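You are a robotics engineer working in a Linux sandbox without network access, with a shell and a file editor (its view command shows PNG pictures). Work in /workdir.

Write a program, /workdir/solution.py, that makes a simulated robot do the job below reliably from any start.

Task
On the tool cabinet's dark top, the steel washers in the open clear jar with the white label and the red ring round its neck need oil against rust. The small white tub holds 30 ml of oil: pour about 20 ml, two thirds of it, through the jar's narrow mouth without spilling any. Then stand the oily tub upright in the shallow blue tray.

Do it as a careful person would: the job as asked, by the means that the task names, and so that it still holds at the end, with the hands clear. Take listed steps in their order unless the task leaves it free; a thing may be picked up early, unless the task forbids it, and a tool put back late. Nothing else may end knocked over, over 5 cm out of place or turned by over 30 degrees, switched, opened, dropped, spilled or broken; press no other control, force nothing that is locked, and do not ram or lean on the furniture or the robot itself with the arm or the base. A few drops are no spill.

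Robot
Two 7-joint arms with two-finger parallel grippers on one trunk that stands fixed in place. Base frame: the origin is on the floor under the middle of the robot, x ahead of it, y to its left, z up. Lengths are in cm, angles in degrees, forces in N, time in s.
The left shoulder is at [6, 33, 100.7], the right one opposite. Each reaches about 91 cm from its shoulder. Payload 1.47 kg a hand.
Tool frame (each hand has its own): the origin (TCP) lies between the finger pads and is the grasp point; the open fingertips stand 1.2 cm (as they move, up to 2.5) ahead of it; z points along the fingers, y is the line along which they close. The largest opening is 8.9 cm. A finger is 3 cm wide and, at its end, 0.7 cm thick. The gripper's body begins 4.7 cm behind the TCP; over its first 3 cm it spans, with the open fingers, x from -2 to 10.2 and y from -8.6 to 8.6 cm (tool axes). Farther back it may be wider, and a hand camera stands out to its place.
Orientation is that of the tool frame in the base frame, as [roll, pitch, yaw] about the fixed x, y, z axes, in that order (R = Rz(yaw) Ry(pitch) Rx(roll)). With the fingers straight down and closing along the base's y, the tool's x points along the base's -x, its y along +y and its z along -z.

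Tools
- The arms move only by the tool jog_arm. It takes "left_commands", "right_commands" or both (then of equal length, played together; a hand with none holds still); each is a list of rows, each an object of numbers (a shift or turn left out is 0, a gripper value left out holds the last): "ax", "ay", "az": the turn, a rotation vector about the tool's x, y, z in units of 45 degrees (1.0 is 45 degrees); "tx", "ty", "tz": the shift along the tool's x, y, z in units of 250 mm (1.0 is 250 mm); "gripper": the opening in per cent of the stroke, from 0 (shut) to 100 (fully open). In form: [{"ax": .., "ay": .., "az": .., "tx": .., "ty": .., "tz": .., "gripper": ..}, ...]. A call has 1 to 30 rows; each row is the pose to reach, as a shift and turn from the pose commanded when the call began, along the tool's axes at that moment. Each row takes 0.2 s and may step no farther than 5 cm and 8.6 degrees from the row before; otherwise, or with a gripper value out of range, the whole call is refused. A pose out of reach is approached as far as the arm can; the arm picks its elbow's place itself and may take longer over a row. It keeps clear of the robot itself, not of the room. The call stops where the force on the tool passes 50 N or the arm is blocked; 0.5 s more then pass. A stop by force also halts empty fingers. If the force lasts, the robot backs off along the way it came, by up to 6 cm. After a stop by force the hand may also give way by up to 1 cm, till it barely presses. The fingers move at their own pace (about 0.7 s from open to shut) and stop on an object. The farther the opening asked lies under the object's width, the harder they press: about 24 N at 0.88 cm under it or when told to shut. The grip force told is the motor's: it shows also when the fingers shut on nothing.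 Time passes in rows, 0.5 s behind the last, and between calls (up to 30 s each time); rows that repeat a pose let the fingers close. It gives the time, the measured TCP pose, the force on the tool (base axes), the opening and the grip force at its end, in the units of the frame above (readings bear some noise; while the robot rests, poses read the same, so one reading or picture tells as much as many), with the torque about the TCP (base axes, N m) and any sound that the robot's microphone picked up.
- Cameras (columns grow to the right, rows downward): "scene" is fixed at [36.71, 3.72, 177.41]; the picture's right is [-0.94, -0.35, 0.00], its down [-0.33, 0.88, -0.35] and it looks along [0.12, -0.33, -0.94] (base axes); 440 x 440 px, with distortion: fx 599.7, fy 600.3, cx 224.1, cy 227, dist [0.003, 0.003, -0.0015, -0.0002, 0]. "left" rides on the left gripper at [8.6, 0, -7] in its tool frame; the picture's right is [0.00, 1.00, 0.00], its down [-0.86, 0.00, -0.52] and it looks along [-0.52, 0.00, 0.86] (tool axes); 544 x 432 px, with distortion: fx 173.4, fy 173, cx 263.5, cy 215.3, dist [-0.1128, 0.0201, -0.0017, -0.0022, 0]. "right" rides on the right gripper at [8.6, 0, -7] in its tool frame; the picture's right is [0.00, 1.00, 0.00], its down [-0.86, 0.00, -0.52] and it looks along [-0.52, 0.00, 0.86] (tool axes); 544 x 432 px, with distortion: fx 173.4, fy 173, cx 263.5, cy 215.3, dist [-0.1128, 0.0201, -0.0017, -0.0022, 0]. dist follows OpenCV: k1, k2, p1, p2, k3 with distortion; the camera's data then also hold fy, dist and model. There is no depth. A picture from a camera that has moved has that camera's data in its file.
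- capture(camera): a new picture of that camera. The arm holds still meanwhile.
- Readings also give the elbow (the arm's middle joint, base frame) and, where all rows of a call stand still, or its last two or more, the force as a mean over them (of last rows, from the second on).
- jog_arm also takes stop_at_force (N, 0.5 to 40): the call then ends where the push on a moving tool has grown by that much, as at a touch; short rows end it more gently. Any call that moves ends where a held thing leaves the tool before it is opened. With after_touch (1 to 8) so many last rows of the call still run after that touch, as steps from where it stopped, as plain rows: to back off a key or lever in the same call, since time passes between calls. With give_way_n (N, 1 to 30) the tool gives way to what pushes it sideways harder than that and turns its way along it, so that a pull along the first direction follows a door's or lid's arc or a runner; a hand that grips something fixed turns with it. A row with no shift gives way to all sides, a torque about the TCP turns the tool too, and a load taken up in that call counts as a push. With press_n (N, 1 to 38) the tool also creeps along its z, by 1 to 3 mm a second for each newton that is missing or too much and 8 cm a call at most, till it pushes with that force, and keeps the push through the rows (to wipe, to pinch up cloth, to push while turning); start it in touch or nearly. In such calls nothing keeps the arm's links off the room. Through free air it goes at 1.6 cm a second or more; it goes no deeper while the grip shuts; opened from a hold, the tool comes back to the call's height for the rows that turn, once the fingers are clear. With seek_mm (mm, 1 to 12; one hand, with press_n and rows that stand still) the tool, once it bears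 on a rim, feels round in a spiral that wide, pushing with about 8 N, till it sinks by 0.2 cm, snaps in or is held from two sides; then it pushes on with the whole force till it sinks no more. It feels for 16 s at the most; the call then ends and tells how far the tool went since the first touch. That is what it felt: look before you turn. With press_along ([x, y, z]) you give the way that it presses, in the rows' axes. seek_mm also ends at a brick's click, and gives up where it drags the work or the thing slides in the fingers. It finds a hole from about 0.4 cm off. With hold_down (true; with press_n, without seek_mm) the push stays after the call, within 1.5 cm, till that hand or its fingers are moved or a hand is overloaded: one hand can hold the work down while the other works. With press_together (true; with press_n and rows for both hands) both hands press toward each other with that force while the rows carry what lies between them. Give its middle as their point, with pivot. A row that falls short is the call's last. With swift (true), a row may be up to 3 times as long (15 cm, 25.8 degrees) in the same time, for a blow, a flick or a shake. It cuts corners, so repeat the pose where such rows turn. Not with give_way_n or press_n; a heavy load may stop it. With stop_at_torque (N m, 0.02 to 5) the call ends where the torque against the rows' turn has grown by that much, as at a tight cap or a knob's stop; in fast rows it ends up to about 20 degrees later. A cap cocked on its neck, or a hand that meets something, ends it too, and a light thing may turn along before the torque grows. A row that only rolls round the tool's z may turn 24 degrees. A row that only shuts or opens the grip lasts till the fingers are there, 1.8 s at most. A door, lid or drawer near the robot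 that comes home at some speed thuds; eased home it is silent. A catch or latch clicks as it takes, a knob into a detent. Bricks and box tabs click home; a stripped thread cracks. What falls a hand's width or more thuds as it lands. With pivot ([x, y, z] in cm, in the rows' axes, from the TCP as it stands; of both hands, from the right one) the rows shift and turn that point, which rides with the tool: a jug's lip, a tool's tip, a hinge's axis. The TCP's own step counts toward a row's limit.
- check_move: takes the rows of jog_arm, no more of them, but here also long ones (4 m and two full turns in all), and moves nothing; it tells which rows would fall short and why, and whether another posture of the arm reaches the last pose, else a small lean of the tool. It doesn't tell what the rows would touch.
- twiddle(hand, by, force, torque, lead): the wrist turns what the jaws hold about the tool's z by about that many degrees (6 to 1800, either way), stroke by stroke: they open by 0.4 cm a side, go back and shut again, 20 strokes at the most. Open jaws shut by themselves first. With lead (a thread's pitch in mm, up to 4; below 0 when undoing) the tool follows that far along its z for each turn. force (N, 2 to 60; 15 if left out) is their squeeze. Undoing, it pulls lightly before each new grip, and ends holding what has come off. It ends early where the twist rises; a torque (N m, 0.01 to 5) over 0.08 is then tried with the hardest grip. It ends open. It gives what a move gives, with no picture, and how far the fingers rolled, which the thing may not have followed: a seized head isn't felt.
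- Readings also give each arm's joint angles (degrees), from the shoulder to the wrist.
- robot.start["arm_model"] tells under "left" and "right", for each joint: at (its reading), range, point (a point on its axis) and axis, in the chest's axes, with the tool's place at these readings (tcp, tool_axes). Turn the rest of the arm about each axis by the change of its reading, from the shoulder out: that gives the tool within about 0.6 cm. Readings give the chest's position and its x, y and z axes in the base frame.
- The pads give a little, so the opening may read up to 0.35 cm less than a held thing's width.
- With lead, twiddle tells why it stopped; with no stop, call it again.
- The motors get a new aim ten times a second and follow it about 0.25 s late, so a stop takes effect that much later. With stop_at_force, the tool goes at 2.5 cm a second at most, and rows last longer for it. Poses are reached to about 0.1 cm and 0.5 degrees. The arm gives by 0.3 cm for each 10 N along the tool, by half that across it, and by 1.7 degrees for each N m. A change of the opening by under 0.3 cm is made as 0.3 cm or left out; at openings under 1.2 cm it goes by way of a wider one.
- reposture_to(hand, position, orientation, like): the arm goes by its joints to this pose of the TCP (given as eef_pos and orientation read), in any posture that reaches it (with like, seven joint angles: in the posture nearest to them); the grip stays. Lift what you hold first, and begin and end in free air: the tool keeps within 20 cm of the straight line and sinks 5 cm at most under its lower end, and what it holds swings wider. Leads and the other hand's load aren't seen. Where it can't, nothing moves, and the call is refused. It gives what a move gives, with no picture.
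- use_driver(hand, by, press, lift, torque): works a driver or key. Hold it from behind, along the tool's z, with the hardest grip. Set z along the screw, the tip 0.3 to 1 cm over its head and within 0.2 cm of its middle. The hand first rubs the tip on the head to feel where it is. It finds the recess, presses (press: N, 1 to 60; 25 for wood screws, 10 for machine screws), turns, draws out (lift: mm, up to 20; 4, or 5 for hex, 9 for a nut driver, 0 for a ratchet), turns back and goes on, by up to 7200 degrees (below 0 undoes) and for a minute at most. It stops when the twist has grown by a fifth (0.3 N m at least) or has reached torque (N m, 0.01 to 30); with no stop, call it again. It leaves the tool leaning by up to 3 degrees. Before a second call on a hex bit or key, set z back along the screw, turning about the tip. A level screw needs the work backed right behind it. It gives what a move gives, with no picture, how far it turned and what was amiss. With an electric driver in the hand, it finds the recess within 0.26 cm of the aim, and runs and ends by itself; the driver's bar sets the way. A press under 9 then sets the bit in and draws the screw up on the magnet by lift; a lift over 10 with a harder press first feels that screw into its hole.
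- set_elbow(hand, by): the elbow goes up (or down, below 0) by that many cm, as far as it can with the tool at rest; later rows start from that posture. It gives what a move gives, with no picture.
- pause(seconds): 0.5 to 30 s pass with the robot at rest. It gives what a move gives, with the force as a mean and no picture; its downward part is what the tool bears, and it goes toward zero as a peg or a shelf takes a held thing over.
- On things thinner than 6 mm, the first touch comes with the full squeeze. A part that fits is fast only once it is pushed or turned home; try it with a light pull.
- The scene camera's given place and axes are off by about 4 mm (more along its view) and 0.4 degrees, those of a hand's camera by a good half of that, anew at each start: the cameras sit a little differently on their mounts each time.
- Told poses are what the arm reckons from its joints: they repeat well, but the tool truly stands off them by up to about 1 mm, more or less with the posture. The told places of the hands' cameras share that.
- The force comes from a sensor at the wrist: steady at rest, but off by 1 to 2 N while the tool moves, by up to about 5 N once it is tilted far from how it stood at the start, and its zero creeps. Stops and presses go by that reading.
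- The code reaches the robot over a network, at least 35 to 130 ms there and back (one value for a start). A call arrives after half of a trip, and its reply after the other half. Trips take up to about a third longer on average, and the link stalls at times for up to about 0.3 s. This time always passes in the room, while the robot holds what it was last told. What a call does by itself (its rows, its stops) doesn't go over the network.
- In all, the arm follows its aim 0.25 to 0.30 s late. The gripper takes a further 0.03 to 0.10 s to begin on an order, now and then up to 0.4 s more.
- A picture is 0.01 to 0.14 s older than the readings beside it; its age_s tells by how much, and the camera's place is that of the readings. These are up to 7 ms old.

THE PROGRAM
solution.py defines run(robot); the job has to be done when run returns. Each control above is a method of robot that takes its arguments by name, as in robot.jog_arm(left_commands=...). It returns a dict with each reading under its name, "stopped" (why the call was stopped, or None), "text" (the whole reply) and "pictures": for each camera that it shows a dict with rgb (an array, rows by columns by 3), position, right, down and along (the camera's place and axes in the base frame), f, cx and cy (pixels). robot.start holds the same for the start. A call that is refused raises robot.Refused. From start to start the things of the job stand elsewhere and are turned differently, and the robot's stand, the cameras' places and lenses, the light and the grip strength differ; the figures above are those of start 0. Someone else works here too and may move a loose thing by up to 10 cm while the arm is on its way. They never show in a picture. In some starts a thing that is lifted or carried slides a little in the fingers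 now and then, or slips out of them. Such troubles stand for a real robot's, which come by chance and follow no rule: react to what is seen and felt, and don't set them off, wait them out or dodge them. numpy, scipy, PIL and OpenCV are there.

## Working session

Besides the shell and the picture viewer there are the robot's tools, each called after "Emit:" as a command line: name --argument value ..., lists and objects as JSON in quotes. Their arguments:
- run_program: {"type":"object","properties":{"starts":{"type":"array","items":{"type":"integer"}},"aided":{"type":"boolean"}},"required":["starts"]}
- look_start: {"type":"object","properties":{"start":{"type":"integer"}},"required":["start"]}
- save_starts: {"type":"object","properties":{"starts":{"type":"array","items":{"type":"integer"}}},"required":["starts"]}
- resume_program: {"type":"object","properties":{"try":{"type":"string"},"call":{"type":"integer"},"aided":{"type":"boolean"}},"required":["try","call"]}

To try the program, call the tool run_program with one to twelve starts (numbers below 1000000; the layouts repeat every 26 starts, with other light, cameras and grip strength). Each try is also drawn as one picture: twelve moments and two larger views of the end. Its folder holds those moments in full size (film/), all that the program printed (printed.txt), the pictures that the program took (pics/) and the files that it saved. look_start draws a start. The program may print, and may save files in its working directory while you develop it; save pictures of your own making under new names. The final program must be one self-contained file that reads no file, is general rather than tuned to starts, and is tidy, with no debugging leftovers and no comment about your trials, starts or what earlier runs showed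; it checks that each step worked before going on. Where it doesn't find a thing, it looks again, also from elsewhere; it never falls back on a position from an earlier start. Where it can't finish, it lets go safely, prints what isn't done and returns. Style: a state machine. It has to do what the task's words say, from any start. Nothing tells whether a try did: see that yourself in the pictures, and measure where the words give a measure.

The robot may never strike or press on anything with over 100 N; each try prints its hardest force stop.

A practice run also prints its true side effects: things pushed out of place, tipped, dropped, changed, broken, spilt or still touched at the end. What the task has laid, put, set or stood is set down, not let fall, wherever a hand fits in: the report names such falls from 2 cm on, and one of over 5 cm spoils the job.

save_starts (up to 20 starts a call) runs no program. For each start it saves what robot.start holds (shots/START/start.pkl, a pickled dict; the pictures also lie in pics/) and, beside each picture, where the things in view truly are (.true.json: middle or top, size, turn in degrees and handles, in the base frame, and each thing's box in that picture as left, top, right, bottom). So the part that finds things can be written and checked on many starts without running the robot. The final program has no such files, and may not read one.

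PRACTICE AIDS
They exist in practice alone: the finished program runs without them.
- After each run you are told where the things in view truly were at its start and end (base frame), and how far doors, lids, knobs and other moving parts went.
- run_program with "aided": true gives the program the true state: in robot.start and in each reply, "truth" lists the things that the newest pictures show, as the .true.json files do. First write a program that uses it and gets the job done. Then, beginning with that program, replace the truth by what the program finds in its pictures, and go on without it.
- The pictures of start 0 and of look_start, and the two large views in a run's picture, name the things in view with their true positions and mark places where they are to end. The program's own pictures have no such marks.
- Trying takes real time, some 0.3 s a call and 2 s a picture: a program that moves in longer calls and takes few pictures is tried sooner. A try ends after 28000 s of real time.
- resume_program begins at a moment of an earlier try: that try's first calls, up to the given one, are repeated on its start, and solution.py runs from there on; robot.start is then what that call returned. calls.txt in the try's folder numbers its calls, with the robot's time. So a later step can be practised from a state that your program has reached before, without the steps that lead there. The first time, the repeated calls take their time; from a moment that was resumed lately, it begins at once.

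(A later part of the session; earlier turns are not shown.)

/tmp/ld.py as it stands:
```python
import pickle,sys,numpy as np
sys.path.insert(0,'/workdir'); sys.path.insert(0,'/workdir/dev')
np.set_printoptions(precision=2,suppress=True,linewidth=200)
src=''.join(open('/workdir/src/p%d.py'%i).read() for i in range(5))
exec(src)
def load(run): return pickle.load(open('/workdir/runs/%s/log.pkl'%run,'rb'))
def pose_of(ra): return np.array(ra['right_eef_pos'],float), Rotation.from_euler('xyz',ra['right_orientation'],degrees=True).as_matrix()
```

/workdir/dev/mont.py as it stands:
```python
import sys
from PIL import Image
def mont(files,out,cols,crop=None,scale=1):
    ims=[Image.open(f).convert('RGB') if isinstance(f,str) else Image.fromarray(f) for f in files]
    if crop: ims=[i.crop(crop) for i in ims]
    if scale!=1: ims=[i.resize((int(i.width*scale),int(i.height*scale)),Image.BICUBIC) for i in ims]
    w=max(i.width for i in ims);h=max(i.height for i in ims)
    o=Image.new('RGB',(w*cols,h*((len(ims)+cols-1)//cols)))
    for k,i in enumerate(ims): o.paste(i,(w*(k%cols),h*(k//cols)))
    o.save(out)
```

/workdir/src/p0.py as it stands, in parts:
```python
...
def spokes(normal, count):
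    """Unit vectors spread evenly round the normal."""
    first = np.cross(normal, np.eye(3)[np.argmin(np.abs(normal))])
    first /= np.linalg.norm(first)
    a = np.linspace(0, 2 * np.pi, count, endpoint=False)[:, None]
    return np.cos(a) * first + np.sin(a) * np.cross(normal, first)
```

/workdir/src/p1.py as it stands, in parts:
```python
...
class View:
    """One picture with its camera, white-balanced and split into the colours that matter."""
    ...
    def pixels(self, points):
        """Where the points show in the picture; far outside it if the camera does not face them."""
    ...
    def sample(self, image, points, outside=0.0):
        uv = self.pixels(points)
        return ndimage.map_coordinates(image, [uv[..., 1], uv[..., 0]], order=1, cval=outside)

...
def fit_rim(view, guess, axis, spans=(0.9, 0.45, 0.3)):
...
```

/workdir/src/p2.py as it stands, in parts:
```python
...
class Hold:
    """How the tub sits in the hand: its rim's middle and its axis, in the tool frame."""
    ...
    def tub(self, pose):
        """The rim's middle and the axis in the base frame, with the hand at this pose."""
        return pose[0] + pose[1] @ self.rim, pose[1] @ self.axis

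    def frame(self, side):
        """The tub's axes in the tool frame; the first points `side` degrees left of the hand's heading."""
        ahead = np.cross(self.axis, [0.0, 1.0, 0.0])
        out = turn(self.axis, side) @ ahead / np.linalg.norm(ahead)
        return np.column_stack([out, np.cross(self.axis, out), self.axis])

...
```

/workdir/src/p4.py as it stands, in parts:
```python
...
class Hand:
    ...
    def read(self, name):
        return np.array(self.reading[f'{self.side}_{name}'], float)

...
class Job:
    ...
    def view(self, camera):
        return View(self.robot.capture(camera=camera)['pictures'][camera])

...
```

```bash
cd /workdir; cat > /tmp/a2.py <<'E'
exec(open('/tmp/ld.py').read())
import glob,os
from mont import mont
ims=[]
for r in sorted(glob.glob('/workdir/runs/020_*'))+sorted(glob.glob('/workdir/runs/019_*')):
    r=os.path.basename(r); L=load(r)
    for e in L:
        if e['cam']=='right' and e['hold'] and e['truth']:
            t=[x for x in e['truth'] if x['name']=='tub']
            if not t: continue
            t=t[0]; p,R=pose_of(e['ra']); h=Hold(*e['hold']); rim,ax=h.tub((p,R))
            v=View(e['pic']); c,s=fit_rim(v,rim,ax,(0.45,.3,.25))
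            true=np.array(t['centre'])+ax*2.25
            print(r,e['tag'].ljust(8),'fit',R.T@(c-p),round(s,2),'true',R.T@(true-p),'tilt',t['tilt'],round(np.degrees(np.arccos(ax[2])),1),t['size'],e['ra']['right_finger_gap'])
L=load('020_start1')
ims=[e['pic']['rgb'] for e in L if e['cam']=='right' and e['hold']]
mont(ims[1:7],'/tmp/m.png',3,(163,130,363,330),2.5)
E
python /tmp/a2.py
```

```text
020_start1 lift     fit [ 0.42 -0.2  -0.38] 0.8 true [ 0.45 -0.   -0.37] tilt 0 0.1 [7.0, 6.7, 4.5] 6.87
020_start1 c0       fit [ 0.4  -0.18 -0.29] 0.83 true [ 0.46  0.   -0.37] tilt 0 0.3 [7.0, 6.7, 4.5] 6.87
020_start1 c25      fit [ 0.27 -0.24 -0.17] 0.57 true [ 0.52  0.1  -0.34] tilt 24 24.8 [7.0, 6.7, 4.5] 6.87
020_start1 c33      fit [ 0.31 -0.21 -0.22] 0.58 true [ 0.54  0.13 -0.32] tilt 33 33.2 [7.0, 6.7, 4.5] 6.87
020_start1 c37      fit [ 0.31 -0.23 -0.21] 0.55 true [ 0.58  0.08 -0.36] tilt 37 37.0 [7.0, 6.7, 4.5] 6.87
020_start1 e33      fit [ 0.35 -0.23 -0.26] 0.47 true [ 0.51  0.13 -0.31] tilt 32 32.7 [7.0, 6.7, 4.5] 6.87
020_start1 e0       fit [ 0.41 -0.17 -0.32] 0.8 true [ 0.45 -0.01 -0.43] tilt 0 0.4 [7.0, 6.7, 4.5] 6.87
020_start10 lift     fit [ 0.7  -0.25 -0.55] 0.87 true [ 0.73  0.02 -0.32] tilt 0 0.5 [7.0, 6.7, 4.5] 6.84
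020_start10 c0       fit [ 0.69 -0.25 -0.57] 0.9 true [ 0.68 -0.01 -0.35] tilt 1 0.1 [7.0, 6.7, 4.5] 6.84
020_start10 c25      fit [ 0.56 -0.09 -0.5 ] 0.63 true [ 0.61  0.01 -0.39] tilt 25 25.3 [7.0, 6.7, 4.5] 6.84
020_start10 c33      fit [ 0.58 -0.12 -0.5 ] 0.62 true [ 0.61 -0.01 -0.4 ] tilt 32 32.6 [7.0, 6.7, 4.5] 6.84
020_start10 c37      fit [ 0.58 -0.13 -0.47] 0.6 true [ 0.64 -0.1  -0.41] tilt 37 37.1 [7.0, 6.7, 4.5] 6.84
020_start10 e33      fit [ 0.6  -0.13 -0.51] 0.6 true [ 0.64  0.   -0.39] tilt 33 33.0 [7.0, 6.7, 4.5] 6.84
020_start10 e0       fit [ 0.68 -0.24 -0.58] 0.92 true [ 0.65 -0.07 -0.36] tilt 1 0.2 [7.0, 6.7, 4.5] 6.84
020_start14 lift     fit [ 0.39  0.01 -0.39] 0.75 true [ 0.35 -0.03 -0.55] tilt 0 0.3 [7.0, 6.7, 4.5] 6.87
020_start14 c0       fit [ 0.26  0.06 -0.35] 0.78 true [ 0.31  0.02 -0.59] tilt 1 0.1 [7.0, 6.7, 4.5] 6.87
020_start14 c25      fit [ 0.46  0.03 -0.44] 0.62 true [ 0.38 -0.04 -0.63] tilt 25 24.9 [7.0, 6.7, 4.5] 6.87
020_start14 c33      fit [ 0.3   0.02 -0.21] 0.62 true [ 0.33 -0.05 -0.6 ] tilt 33 33.1 [7.0, 6.7, 4.5] 6.87
020_start14 c37      fit [ 0.37  0.02 -0.25] 0.52 true [ 0.43  0.02 -0.65] tilt 37 36.8 [7.0, 6.7, 4.5] 6.87
020_start14 e33      fit [ 0.32  0.05 -0.16] 0.62 true [ 0.38 -0.06 -0.6 ] tilt 33 32.9 [7.0, 6.7, 4.5] 6.87
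020_start14 e0       fit [ 0.17  0.11 -0.36] 0.72 true [ 0.26  0.03 -0.63] tilt 3 0.2 [7.0, 6.7, 4.5] 6.64
020_start19 lift     fit [ 0.42 -0.16 -0.51] 0.6 true [ 0.35  0.08 -0.55] tilt 0 0.1 [7.0, 6.7, 4.5] 6.89
020_start19 c0       fit [ 0.34 -0.17 -0.3 ] 0.78 true [ 0.33 -0.01 -0.53] tilt 0 0.2 [7.0, 6.7, 4.5] 6.89
020_start19 c25      fit [ 0.23 -0.18 -0.29] 0.6 true [ 0.48 -0.01 -0.47] tilt 25 24.9 [7.0, 6.7, 4.5] 6.89
020_start19 c33      fit [ 0.24 -0.2  -0.3 ] 0.58 true [ 0.48 -0.03 -0.48] tilt 33 33.0 [7.0, 6.7, 4.5] 6.89
020_start19 c37      fit [ 0.26 -0.17 -0.25] 0.57 true [ 0.49  0.07 -0.46] tilt 37 37.0 [7.0, 6.7, 4.5] 6.89
020_start19 e33      fit [ 0.24 -0.15 -0.26] 0.55 true [ 0.52  0.04 -0.41] tilt 33 32.8 [7.0, 6.7, 4.5] 6.89
020_start19 e0       fit [ 0.34 -0.14 -0.28] 0.8 true [ 0.36  0.08 -0.54] tilt 1 0.4 [7.0, 6.7, 4.5] 6.89
020_start2 lift     fit [ 0.56 -0.01 -0.45] 0.73 true [ 0.43  0.06 -0.48] tilt 0 0.2 [7.0, 6.7, 4.5] 6.69
020_start2 c0       fit [ 0.43  0.01 -0.39] 0.8 true [ 0.48  0.05 -0.49] tilt 0 0.3 [7.0, 6.7, 4.5] 6.69
020_start2 c25      fit [ 0.66  0.01 -0.63] 0.53 true [ 0.45  0.07 -0.47] tilt 25 24.8 [7.0, 6.7, 4.5] 6.69
020_start2 c33      fit [ 0.57 -0.02 -0.51] 0.63 true [ 0.48  0.04 -0.49] tilt 33 33.1 [7.0, 6.7, 4.5] 6.69
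020_start2 c37      fit [ 0.54  0.02 -0.5 ] 0.57 true [ 0.42  0.03 -0.42] tilt 37 37.1 [7.0, 6.7, 4.5] 6.69
020_start2 e33      fit [ 0.54  0.   -0.5 ] 0.58 true [ 0.46 -0.01 -0.45] tilt 33 32.9 [7.0, 6.7, 4.5] 6.69
020_start2 e0       fit [ 0.45  0.01 -0.4 ] 0.73 true [ 0.44  0.   -0.48] tilt 0 0.2 [7.0, 6.7, 4.5] 6.69
020_start27 lift     fit [ 0.09 -0.24 -0.07] 0.63 true [ 0.29 -0.06 -0.56] tilt 0 0.2 [7.0, 6.7, 4.5] 6.83
020_start27 c0       fit [ 0.07 -0.21 -0.11] 0.73 true [ 0.34 -0.09 -0.58] tilt 0 0.2 [7.0, 6.7, 4.5] 6.83
020_start27 c25      fit [-0.02 -0.33 -0.05] 0.7 true [ 0.29 -0.03 -0.61] tilt 25 25.0 [7.0, 6.7, 4.5] 6.83
020_start27 c33      fit [-0.03 -0.31 -0.01] 0.67 true [ 0.32 -0.07 -0.55] tilt 33 33.1 [7.0, 6.7, 4.5] 6.83
020_start27 c37      fit [-0.02 -0.32 -0.01] 0.65 true [ 0.36 -0.04 -0.58] tilt 37 36.9 [7.0, 6.7, 4.5] 6.83
020_start27 e33      fit [-0.05 -0.31  0.03] 0.68 true [ 0.36 -0.04 -0.53] tilt 33 33.2 [7.0, 6.7, 4.5] 6.83
020_start27 e0       fit [ 0.03 -0.23 -0.09] 0.73 true [ 0.33 -0.11 -0.57] tilt 0 0.3 [7.0, 6.7, 4.5] 6.83
020_start4 lift     fit [ 0.33  0.1  -0.66] 0.47 true [-0.1   0.2  -0.01] tilt 2 0.1 [7.0, 6.7, 4.5] 6.95
020_start4 c0       fit [-0.5  -0.08  0.55] 0.7 true [-0.11  0.19 -0.05] tilt 2 0.2 [7.0, 6.7, 4.5] 6.95
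020_start4 c25      fit [-0.47 -0.15  0.73] 0.52 true [ 0.04  0.08 -0.06] tilt 25 24.9 [7.0, 6.7, 4.5] 6.95
020_start4 c33      fit [-0.19 -0.08  0.27] 0.63 true [ 0.06  0.11 -0.04] tilt 33 33.2 [7.0, 6.7, 4.5] 6.95
020_start4 c37      fit [-0.25 -0.1   0.3 ] 0.55 true [ 0.08  0.05 -0.08] tilt 37 36.9 [7.0, 6.7, 4.5] 6.95
020_start4 e33      fit [-0.23 -0.17  0.32] 0.57 true [ 0.05  0.05 -0.08] tilt 33 33.1 [7.0, 6.7, 4.5] 6.95
020_start4 e0       fit [-0.54 -0.06  0.44] 0.65 true [-0.12  0.3  -0.19] tilt 4 0.5 [7.0, 6.7, 4.5] 6.89
020_start45 lift     fit [ 0.74  0.01 -0.63] 0.63 true [ 0.57  0.01 -0.28] tilt 0 0.2 [7.0, 6.7, 4.5] 6.9
020_start45 c0       fit [ 0.67 -0.   -0.51] 0.87 true [ 0.46  0.05 -0.31] tilt 0 0.2 [7.0, 6.7, 4.5] 6.9
020_start45 c25      fit [ 0.65 -0.08 -0.47] 0.6 true [ 0.47 -0.04 -0.3 ] tilt 25 25.0 [7.0, 6.7, 4.5] 6.9
020_start45 c33      fit [ 0.66 -0.06 -0.46] 0.57 true [ 0.5  -0.02 -0.27] tilt 33 33.3 [7.0, 6.7, 4.5] 6.9
020_start45 c37      fit [ 0.65 -0.03 -0.42] 0.6 true [ 0.5   0.02 -0.27] tilt 37 36.6 [7.0, 6.7, 4.5] 6.9
020_start45 e33      fit [ 0.66 -0.06 -0.42] 0.55 true [ 0.55  0.04 -0.23] tilt 33 32.9 [7.0, 6.7, 4.5] 6.9
020_start45 e0       fit [ 0.65  0.03 -0.51] 0.88 true [ 0.56  0.04 -0.32] tilt 0 0.4 [7.0, 6.7, 4.5] 6.9
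020_start5 lift     fit [ 0.31 -0.02 -0.15] 0.67 true [ 0.47  0.14 -0.49] tilt 0 0.0 [7.0, 6.7, 4.5] 6.95
020_start5 c0       fit [ 0.21 -0.06 -0.25] 0.67 true [ 0.39 -0.   -0.58] tilt 2 0.2 [7.0, 6.7, 4.5] 6.92
020_start5 c25      fit [-0.01  0.03 -0.25] 0.67 true [ 0.27 -0.08 -0.56] tilt 21 24.9 [7.0, 6.7, 4.5] 6.85
020_start5 c33      fit [ 0.08  0.01 -0.32] 0.65 true [ 0.32 -0.09 -0.59] tilt 29 32.9 [7.0, 6.7, 4.5] 6.85
020_start5 c37      fit [ 0.09  0.02 -0.35] 0.62 true [ 0.36 -0.12 -0.62] tilt 33 37.1 [7.0, 6.7, 4.5] 6.85
020_start5 e33      fit [ 0.1   0.03 -0.31] 0.63 true [ 0.32 -0.04 -0.59] tilt 29 33.1 [7.0, 6.7, 4.5] 6.85
020_start5 e0       fit [ 0.15 -0.12 -0.81] 0.57 true [ 0.31 -0.23 -0.98] tilt 10 0.1 [7.0, 6.7, 4.5] 6.55
020_start8 lift     fit [-0.02  0.08 -0.08] 0.78 true [ 0.42  0.06 -0.43] tilt 0 0.4 [7.0, 6.7, 4.5] 6.95
020_start8 c0       fit [-0.01  0.07 -0.07] 0.82 true [ 0.5   0.06 -0.38] tilt 0 0.1 [7.0, 6.7, 4.5] 6.93
020_start8 c25      fit [-0.03  0.2   0.12] 0.58 true [ 0.49  0.   -0.46] tilt 25 24.9 [7.0, 6.7, 4.5] 6.93
020_start8 c33      fit [-0.06  0.24  0.17] 0.6 true [ 0.51  0.05 -0.42] tilt 33 32.9 [7.0, 6.7, 4.5] 6.93
020_start8 c37      fit [ 0.1   0.21 -0.09] 0.55 true [ 0.51  0.   -0.37] tilt 37 36.8 [7.0, 6.7, 4.5] 6.93
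020_start8 e33      fit [ 0.11  0.21 -0.16] 0.53 true [ 0.48 -0.01 -0.46] tilt 33 32.9 [7.0, 6.7, 4.5] 6.93
020_start8 e0       fit [-0.03  0.07 -0.06] 0.82 true [ 0.4  -0.02 -0.43] tilt 0 0.1 [7.0, 6.7, 4.5] 6.93
019_start0 lift     fit [ 0.38 -0.12 -0.34] 0.7 true [ 0.37  0.09 -0.59] tilt 0 0.3 [7.0, 6.7, 4.5] 6.68
019_start0 search   fit [ 0.38 -0.11 -0.34] 0.7 true [ 0.37  0.09 -0.59] tilt 0 0.3 [7.0, 6.7, 4.5] 6.68
019_start0 carry    fit [ 0.34 -0.1  -0.31] 0.73 true [ 0.34  0.02 -0.6 ] tilt 0 0.1 [7.0, 6.7, 4.5] 6.68
019_start0 aim      fit [ 0.12 -0.15 -0.31] 0.65 true [ 0.22 -0.11 -0.62] tilt 32 33.1 [7.0, 6.7, 4.5] 6.61
019_start0 pour     fit [ 0.09 -0.13 -0.29] 0.68 true [ 0.23 -0.12 -0.66] tilt 31 32.8 [7.0, 6.7, 4.5] 6.61
019_start0 search   fit [ 0.23 -0.13 -0.33] 0.6 true [ 0.4  -0.06 -0.65] tilt 4 0.4 [7.0, 6.7, 4.5] 6.61
019_start0 deliver  fit [ 0.22 -0.12 -0.32] 0.6 true [ 0.4  -0.06 -0.65] tilt 4 0.4 [7.0, 6.7, 4.5] 6.61
019_start12 lift     fit [ 0.48  0.   -0.32] 0.65 true [ 0.58 -0.1  -0.23] tilt 0 0.1 [7.0, 6.7, 4.5] 6.68
019_start12 search   fit [ 0.48 -0.01 -0.33] 0.67 true [ 0.58 -0.1  -0.23] tilt 0 0.1 [7.0, 6.7, 4.5] 6.68
019_start12 carry    fit [ 0.45 -0.02 -0.33] 0.67 true [ 0.63 -0.05 -0.29] tilt 0 0.2 [7.0, 6.7, 4.5] 6.68
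019_start12 aim      fit [ 0.55 -0.   -0.37] 0.57 true [ 0.57 -0.04 -0.28] tilt 33 33.0 [7.0, 6.7, 4.5] 6.68
019_start12 pour     fit [ 0.57  0.02 -0.38] 0.6 true [ 0.6  -0.07 -0.31] tilt 33 32.8 [7.0, 6.7, 4.5] 6.68
019_start12 search   fit [ 0.48  0.02 -0.36] 0.65 true [ 0.6  -0.07 -0.33] tilt 0 0.3 [7.0, 6.7, 4.5] 6.68
019_start12 deliver  fit [ 0.5   0.02 -0.37] 0.67 true [ 0.6  -0.07 -0.33] tilt 0 0.3 [7.0, 6.7, 4.5] 6.68
019_start20 lift     fit [ 0.2   0.07 -0.21] 0.65 true [ 0.7   0.06 -0.24] tilt 0 0.4 [7.0, 6.7, 4.5] 6.8
019_start20 search   fit [ 0.2   0.07 -0.21] 0.63 true [ 0.7   0.06 -0.24] tilt 0 0.4 [7.0, 6.7, 4.5] 6.8
019_start20 carry    fit [ 0.19 -0.01 -0.1 ] 0.8 true [ 0.66  0.05 -0.29] tilt 1 0.3 [7.0, 6.7, 4.5] 6.8
019_start20 aim      fit [ 0.16  0.08 -0.21] 0.53 true [ 0.66 -0.01 -0.3 ] tilt 32 33.0 [7.0, 6.7, 4.5] 6.71
019_start20 pour     fit [ 0.12  0.05 -0.16] 0.55 true [ 0.68 -0.05 -0.21] tilt 30 33.0 [7.0, 6.7, 4.5] 6.64
019_start20 search   fit [ 0.08 -0.07 -0.11] 0.78 true [ 0.67 -0.14 -0.28] tilt 6 0.1 [7.0, 6.7, 4.5] 6.61
019_start20 deliver  fit [ 0.09 -0.08 -0.11] 0.78 true [ 0.67 -0.14 -0.28] tilt 6 0.1 [7.0, 6.7, 4.5] 6.61
019_start22 lift     fit [ 0.55 -0.09 -0.56] 0.87 true [ 0.45  0.02 -0.48] tilt 0 0.1 [7.0, 6.7, 4.5] 6.93
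019_start22 search   fit [ 0.55 -0.09 -0.56] 0.85 true [ 0.45  0.02 -0.48] tilt 0 0.1 [7.0, 6.7, 4.5] 6.93
019_start22 carry    fit [ 0.54 -0.12 -0.5 ] 0.88 true [ 0.35  0.03 -0.52] tilt 1 0.3 [7.0, 6.7, 4.5] 6.93
019_start22 aim      fit [ 0.54 -0.06 -0.53] 0.87 true [ 0.38  0.03 -0.52] tilt 30 32.7 [7.0, 6.7, 4.5] 6.75
019_start22 pour     fit [ 0.52 -0.08 -0.52] 0.83 true [ 0.34 -0.01 -0.47] tilt 30 33.1 [7.0, 6.7, 4.5] 6.75
019_start22 search   fit [ 0.46 -0.13 -0.48] 0.77 true [ 0.36  0.03 -0.46] tilt 3 0.0 [7.0, 6.7, 4.5] 6.75
019_start22 search   fit [ 0.29 -0.13 -0.52] 0.72 true [ 0.31  0.05 -0.51] tilt 3 0.2 [7.0, 6.7, 4.5] 6.69
019_start22 deliver  fit [ 0.37 -0.14 -0.58] 0.68 true [ 0.38  0.05 -0.58] tilt 3 0.2 [7.0, 6.7, 4.5] 6.69
019_start3 lift     fit [ 0.39 -0.04 -0.33] 0.85 true [ 0.55 -0.13 -0.4 ] tilt 0 0.4 [7.0, 6.7, 4.5] 6.77
019_start3 search   fit [ 0.4  -0.04 -0.33] 0.82 true [ 0.55 -0.13 -0.4 ] tilt 0 0.4 [7.0, 6.7, 4.5] 6.77
019_start3 carry    fit [ 0.39 -0.04 -0.34] 0.78 true [ 0.58 -0.11 -0.37] tilt 0 0.1 [7.0, 6.7, 4.5] 6.77
019_start3 aim      fit [ 0.32 -0.08 -0.3 ] 0.88 true [ 0.69 -0.08 -0.26] tilt 32 32.8 [7.0, 6.7, 4.5] 6.63
019_start3 pour     fit [ 0.31 -0.08 -0.28] 0.88 true [ 0.65 -0.03 -0.28] tilt 31 32.5 [7.0, 6.7, 4.5] 6.63
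019_start3 search   fit [ 0.37 -0.02 -0.3 ] 0.68 true [ 0.56 -0.09 -0.3 ] tilt 1 0.4 [7.0, 6.7, 4.5] 6.63
019_start3 deliver  fit [ 0.38 -0.02 -0.29] 0.7 true [ 0.56 -0.09 -0.3 ] tilt 1 0.4 [7.0, 6.7, 4.5] 6.63
019_start9 lift     fit [ 0.17 -0.08 -0.18] 0.65 true [ 0.31  0.06 -0.71] tilt 0 0.4 [7.0, 6.7, 4.5] 6.63
019_start9 search   fit [ 0.17 -0.09 -0.17] 0.65 true [ 0.31  0.06 -0.71] tilt 0 0.4 [7.0, 6.7, 4.5] 6.63
019_start9 carry    fit [ 0.14 -0.08 -0.18] 0.67 true [ 0.24  0.1  -0.69] tilt 0 0.2 [7.0, 6.7, 4.5] 6.63
019_start9 aim      fit [ 0.24 -0.04 -0.11] 0.6 true [ 0.22  0.02 -0.67] tilt 33 32.7 [7.0, 6.7, 4.5] 6.63
019_start9 pour     fit [ 0.2  -0.08 -0.12] 0.62 true [ 0.23  0.1  -0.6 ] tilt 33 33.1 [7.0, 6.7, 4.5] 6.63
019_start9 search   fit [ 0.09 -0.1  -0.24] 0.6 true [ 0.25 -0.06 -0.73] tilt 3 0.4 [7.0, 6.7, 4.5] 6.59
019_start9 deliver  fit [ 0.1  -0.12 -0.25] 0.58 true [ 0.25 -0.06 -0.73] tilt 3 0.4 [7.0, 6.7, 4.5] 6.59
```

View /tmp/m.png

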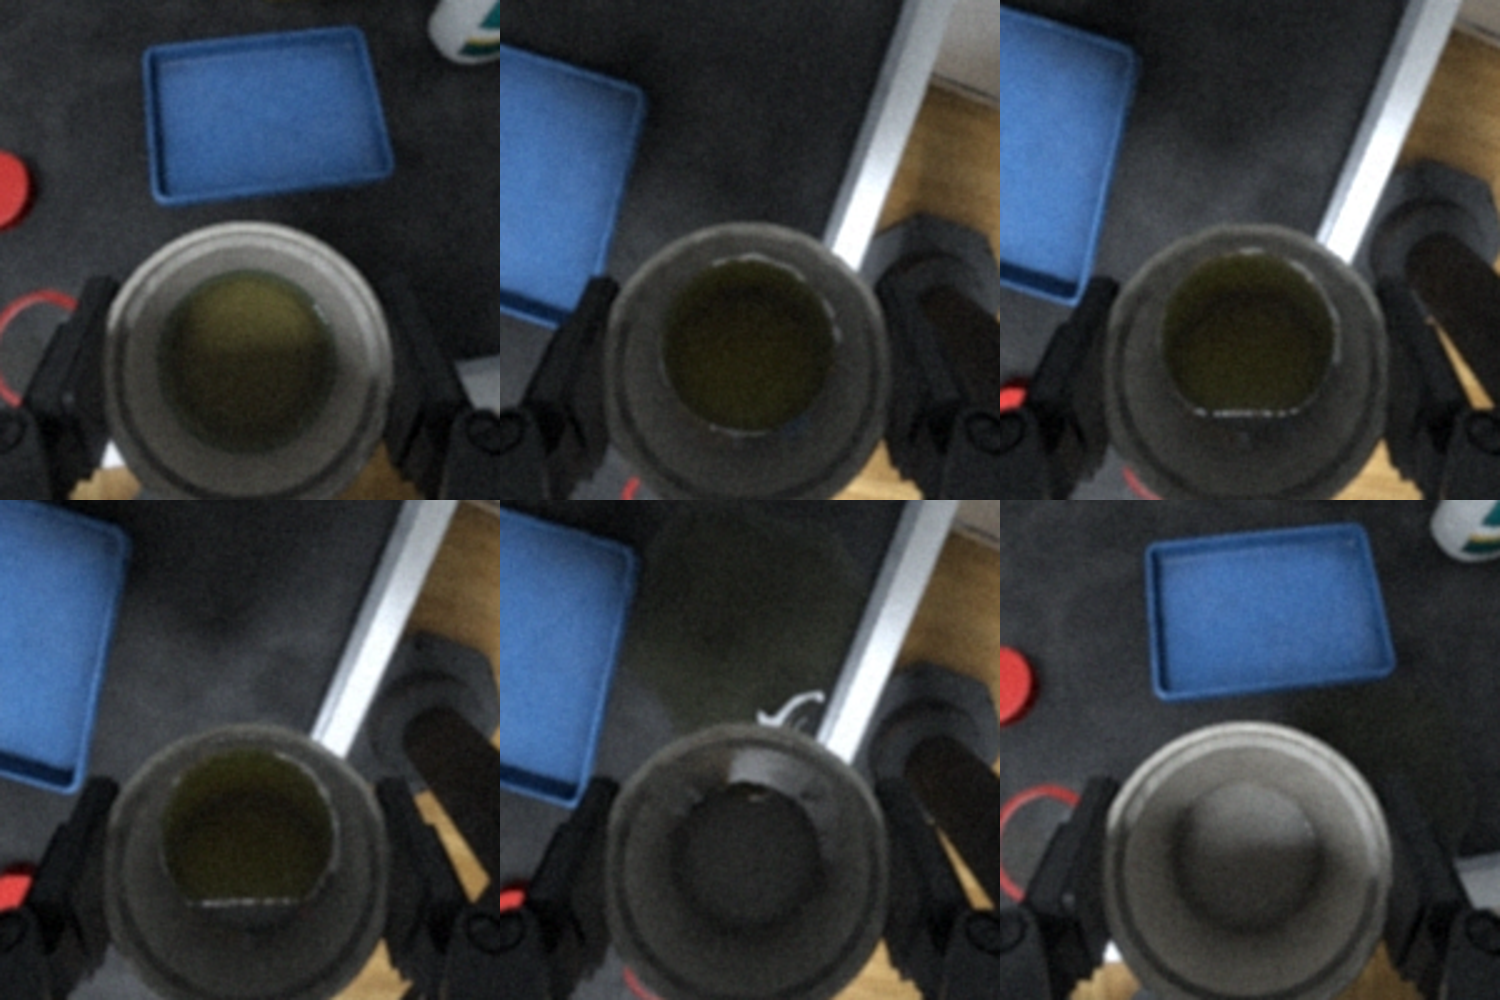

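```bash
cd /workdir; cat > /tmp/a3.py <<'E'
exec(open('/tmp/ld.py').read())
import glob,os
from mont import mont
ims=[]
for r in sorted(glob.glob('/workdir/runs/019_*'))+sorted(glob.glob('/workdir/runs/020_*'))[:6]:
    r=os.path.basename(r); L=load(r)
    for tag in (('aim','pour') if '019' in r else ('c0','c33')):
        e=[e for e in L if e['tag']==tag and e['cam']=='right'][-1]
        v=View(e['pic'])
        y=np.clip(cv2.GaussianBlur(v.yellow,(0,0),0.8)*400+60,0,255).astype(np.uint8)
        ims+= [np.clip(e['pic']['rgb']*1.5,0,255).astype(np.uint8), np.dstack([y]*3)]
mont(ims,'/tmp/m.png',8,(193,200,333,340),1.4)
E
python /tmp/a3.py
```

```text
(no output)
```

View /tmp/m.png

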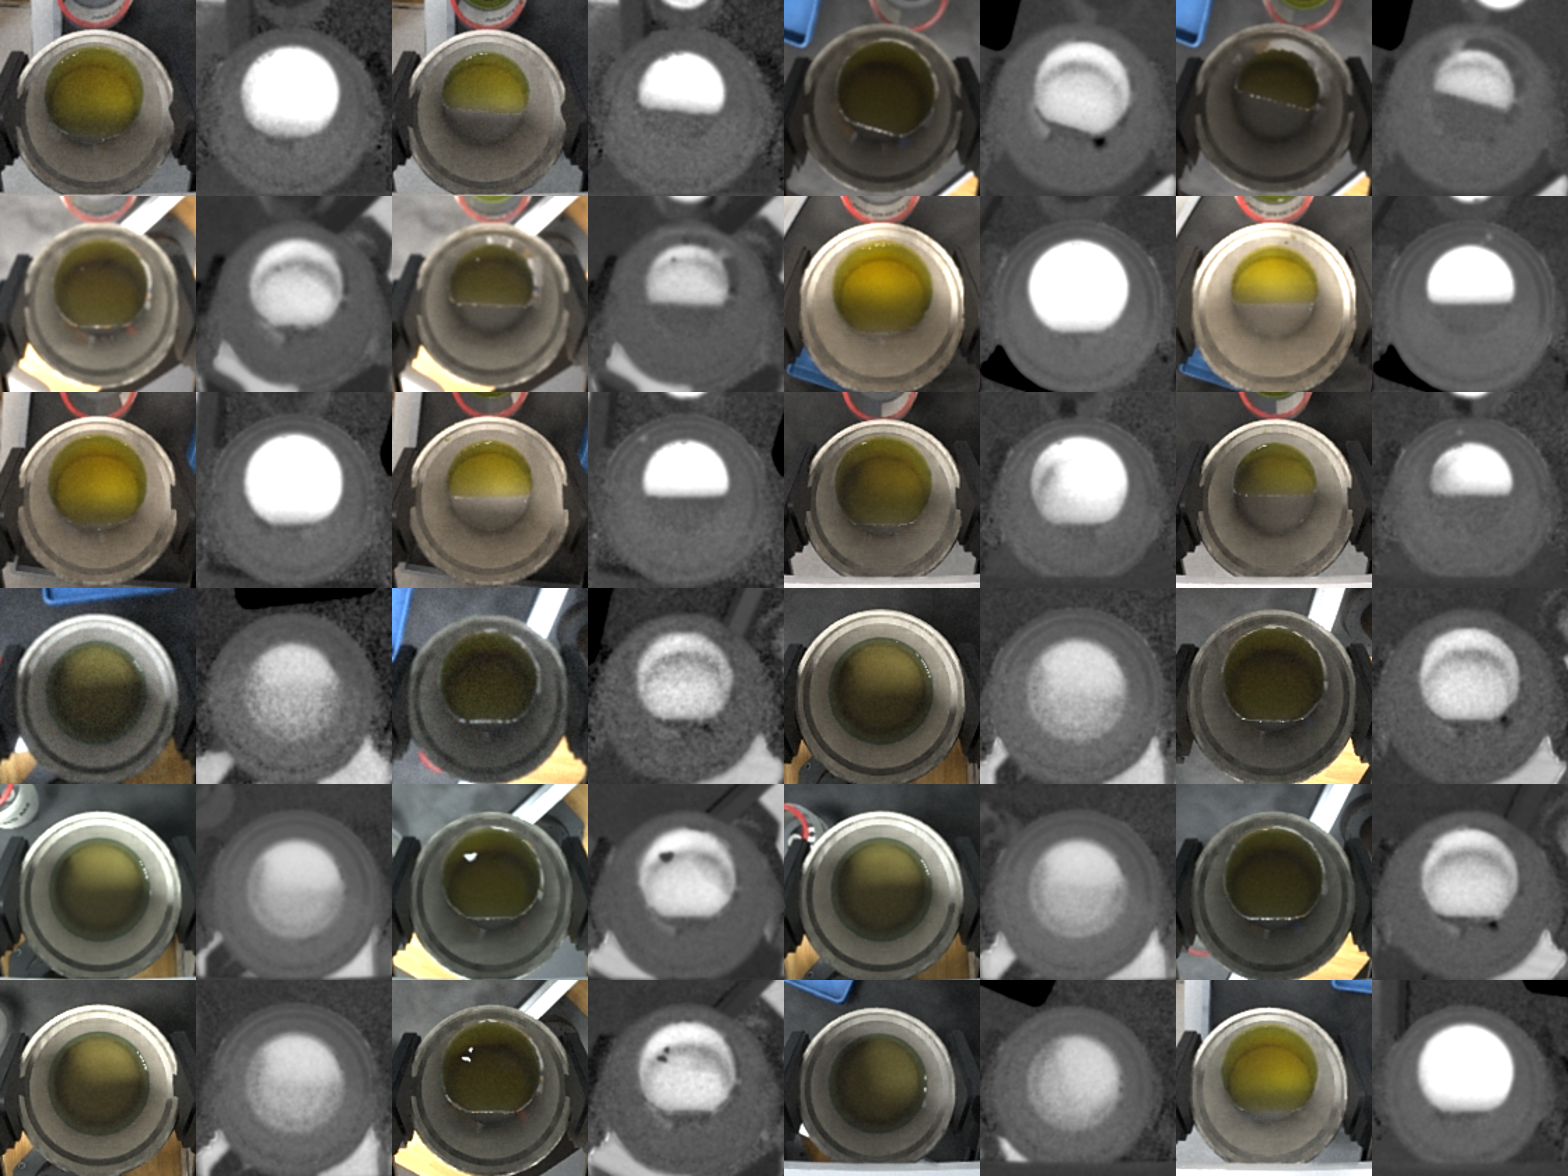

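```bash
cd /workdir; cat > /tmp/a4.py <<'E'
exec(open('/tmp/ld.py').read())
import glob,os
from mont import mont
ims=[]
for r,tag in [('020_start1','c33'),('020_start27','c0'),('020_start27','c33'),('020_start4','c0'),('020_start8','c33'),('019_start22','aim'),('019_start20','aim'),('020_start45','c33')]:
    L=load(r); e=[e for e in L if e['tag']==tag and e['cam']=='right'][-1]
    v=View(e['pic']); p,R=pose_of(e['ra']); h=Hold(*e['hold']); rim,ax=h.tub((p,R))
    c,s=fit_rim(v,rim,ax,(0.45,.3,.25))
    F=R@h.frame(0); g=np.linspace(-4.2,4.2,420)
    P=c+(-g)[:,None,None]*F[:,0]+(-g)[None,:,None]*F[:,1]
    im=np.dstack([v.sample(e['pic']['rgb'][...,k].astype(float),P) for k in range(3)])
    im=np.clip(im*200/np.percentile(im[100:320,60:360],98),0,255).astype(np.uint8).copy()
    for a in np.arange(0,360,6):
        cv2.circle(im,(int(round(209.5+175*np.cos(np.radians(a)))),int(round(209.5+175*np.sin(np.radians(a))))),1,(255,0,0),-1)
    ims.append(im)
mont(ims,'/tmp/m.png',4)
E
python /tmp/a4.py
```

```text
(no output)
```

View /tmp/m.png

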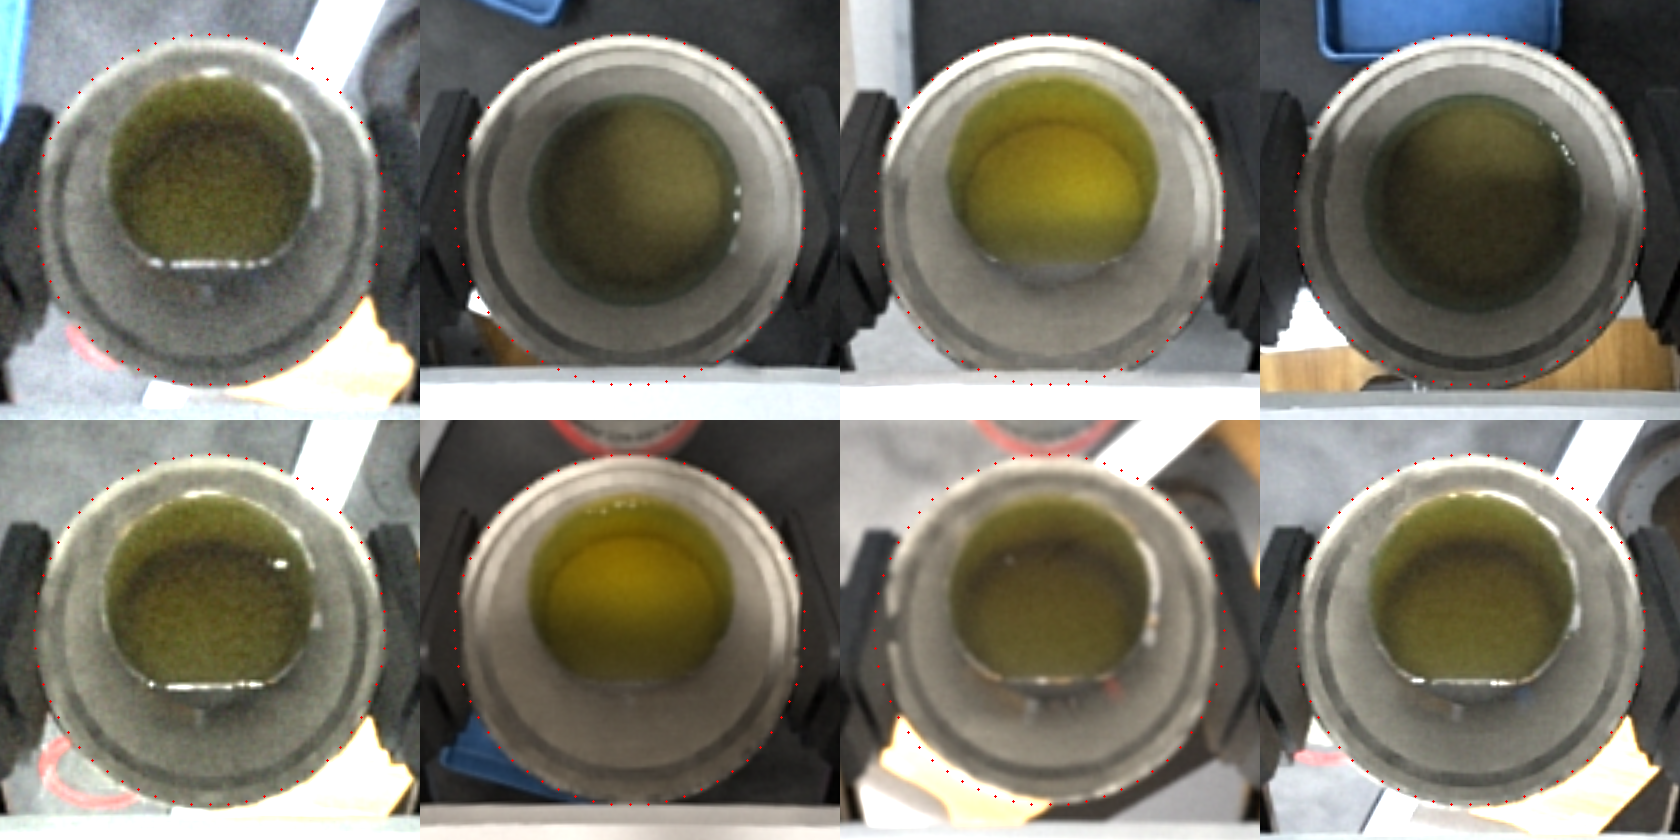

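```bash
cd /workdir; cat > /tmp/g.py <<'E'
exec(open('/tmp/ld.py').read())
import glob,os
from mont import mont
def steepest(values, steps, blur=0.05):
    s = np.gradient(ndimage.gaussian_filter1d(values, blur/(steps[1]-steps[0]), axis=1), steps, axis=1)
    return s
def rim_edges(view, rim, axis, radius, sign, span, least):
    out=spokes(axis,60); steps=np.linspace(-span,span,41)
    grey=view.sample(view.grey, rim+out[:,None]*(radius+steps)[:,None])
    s=sign*steepest(grey,steps)/(grey.max(1,keepdims=True)+10)
    k=s.argmax(1); good=(s.max(1)>least)&(k>0)&(k<40)
    return (rim+out*(radius+steps[k])[:,None])[good]
def oil_edge(view, rim, axis, mode):
    out=spokes(axis,60); radii=np.arange(0,3.0,0.03)
    disc=rim+out[:,None]*radii[:,None]
    y=view.sample(view.yellow,disc)
    base=np.median(y[:,-5:]); top=np.percentile(y,85)
    w=(y>(base+top)/2)*radii
    mid=(disc*w[...,None]).sum((0,1))/w.sum()
    radii=np.arange(0.3,3.2,0.02)
    pts=mid+out[:,None]*radii[:,None]
    inside=np.linalg.norm(pts-rim,axis=2)<3.1
    if mode==0: y=view.sample(view.yellow,pts)
    else: y=view.sample((view.yellow-base)*(view.grey+10),pts)
    y=ndimage.gaussian_filter1d(y,0.5,axis=0,mode='wrap')
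    yy=view.sample(view.yellow,pts)
    rough=np.cumsum((yy-(base+0.35*(top-base)))*inside,1).argmax(1)
    s=-steepest(y,radii,0.07)*inside*(np.abs(radii-radii[rough][:,None])<0.3)
    return mid+out*radii[s.argmax(1)][:,None], top-base
def outside(pts,rim,axis,G):
    depth=(rim-pts)@axis; rad=np.linalg.norm(pts-rim+depth[:,None]*axis,axis=1)
    rt,rb,D=G[1:4]
    return np.maximum(rad-(rt+(rb-rt)*depth/D),(depth-D)/max(0.3,np.hypot(axis[0],axis[1])))
def volume(rim,axis,lev,G):
    rt,rb,D=G[1:4]
    d=(np.arange(60)+.5)/60*D; r=rt+(rb-rt)*d/D; s=max(1e-3,np.hypot(axis[0],axis[1]))
    u=np.clip((rim[2]-d*axis[2]-lev)/s/r,-1,1)
    return float((r*r*(np.arccos(u)-u*np.sqrt(1-u*u))).mean()*D)
def data():
    out=[]
    for r in sorted(glob.glob('/workdir/runs/019_*'))+sorted(glob.glob('/workdir/runs/020_*')):
        r=os.path.basename(r); L=load(r); last=None
        for e in L:
            if e['cam']=='right' and e['hold'] and e['tag'] in ('lift','carry','aim','pour','deliver','c0','c25','c33','c37'):
                t=[x for x in e['truth'] if x['name']=='tub'][0]
                p,R=pose_of(e['ra']); rim,ax=Hold(*e['hold']).tub((p,R))
                out.append(dict(run=r,tag=e['tag'],view=View(e['pic']),rgb=e['pic']['rgb'],p=p,R=R,rim=rim,ax=ax,true=np.array(t['centre'])+2.25*ax,tilt=t['tilt'],gap=e['ra']['right_finger_gap']))
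    return out
E
cat > /tmp/a5.py <<'E'
exec(open('/tmp/g.py').read())
D=data(); ims=[]
for d in D:
    if (d['run'],d['tag']) in [('020_start1','c33'),('020_start1','c0'),('020_start27','c33'),('020_start4','c0'),('020_start8','c33'),('019_start22','pour'),('019_start20','aim'),('019_start20','pour'),('019_start12','pour'),('019_start12','deliver'),('019_start9','pour'),('019_start0','aim')]:
        v=d['view']; c,s=fit_rim(v,d['rim'],d['ax'],(.45,.3,.25))
        im=cv2.resize(np.clip(d['rgb']*1.6,0,255).astype(np.uint8)[200:340,193:333],None,fx=3,fy=3,interpolation=cv2.INTER_CUBIC)
        for P,col in ((rim_edges(v,c,d['ax'],3.5,-1,.25,.5),(255,0,0)),(rim_edges(v,c,d['ax'],3.12,1,.25,.3),(0,255,0)),(oil_edge(v,c,d['ax'],0)[0],(255,0,255)),(oil_edge(v,c,d['ax'],1)[0],(0,255,255))):
            for u in (v.pixels(P)-[193,200]+.5)*3-.5: cv2.circle(im,tuple(np.round(u).astype(int).tolist()),1,col,-1)
        ims.append(im)
mont(ims,'/tmp/m.png',4)
E
python /tmp/a5.py
```

```text
(no output)
```

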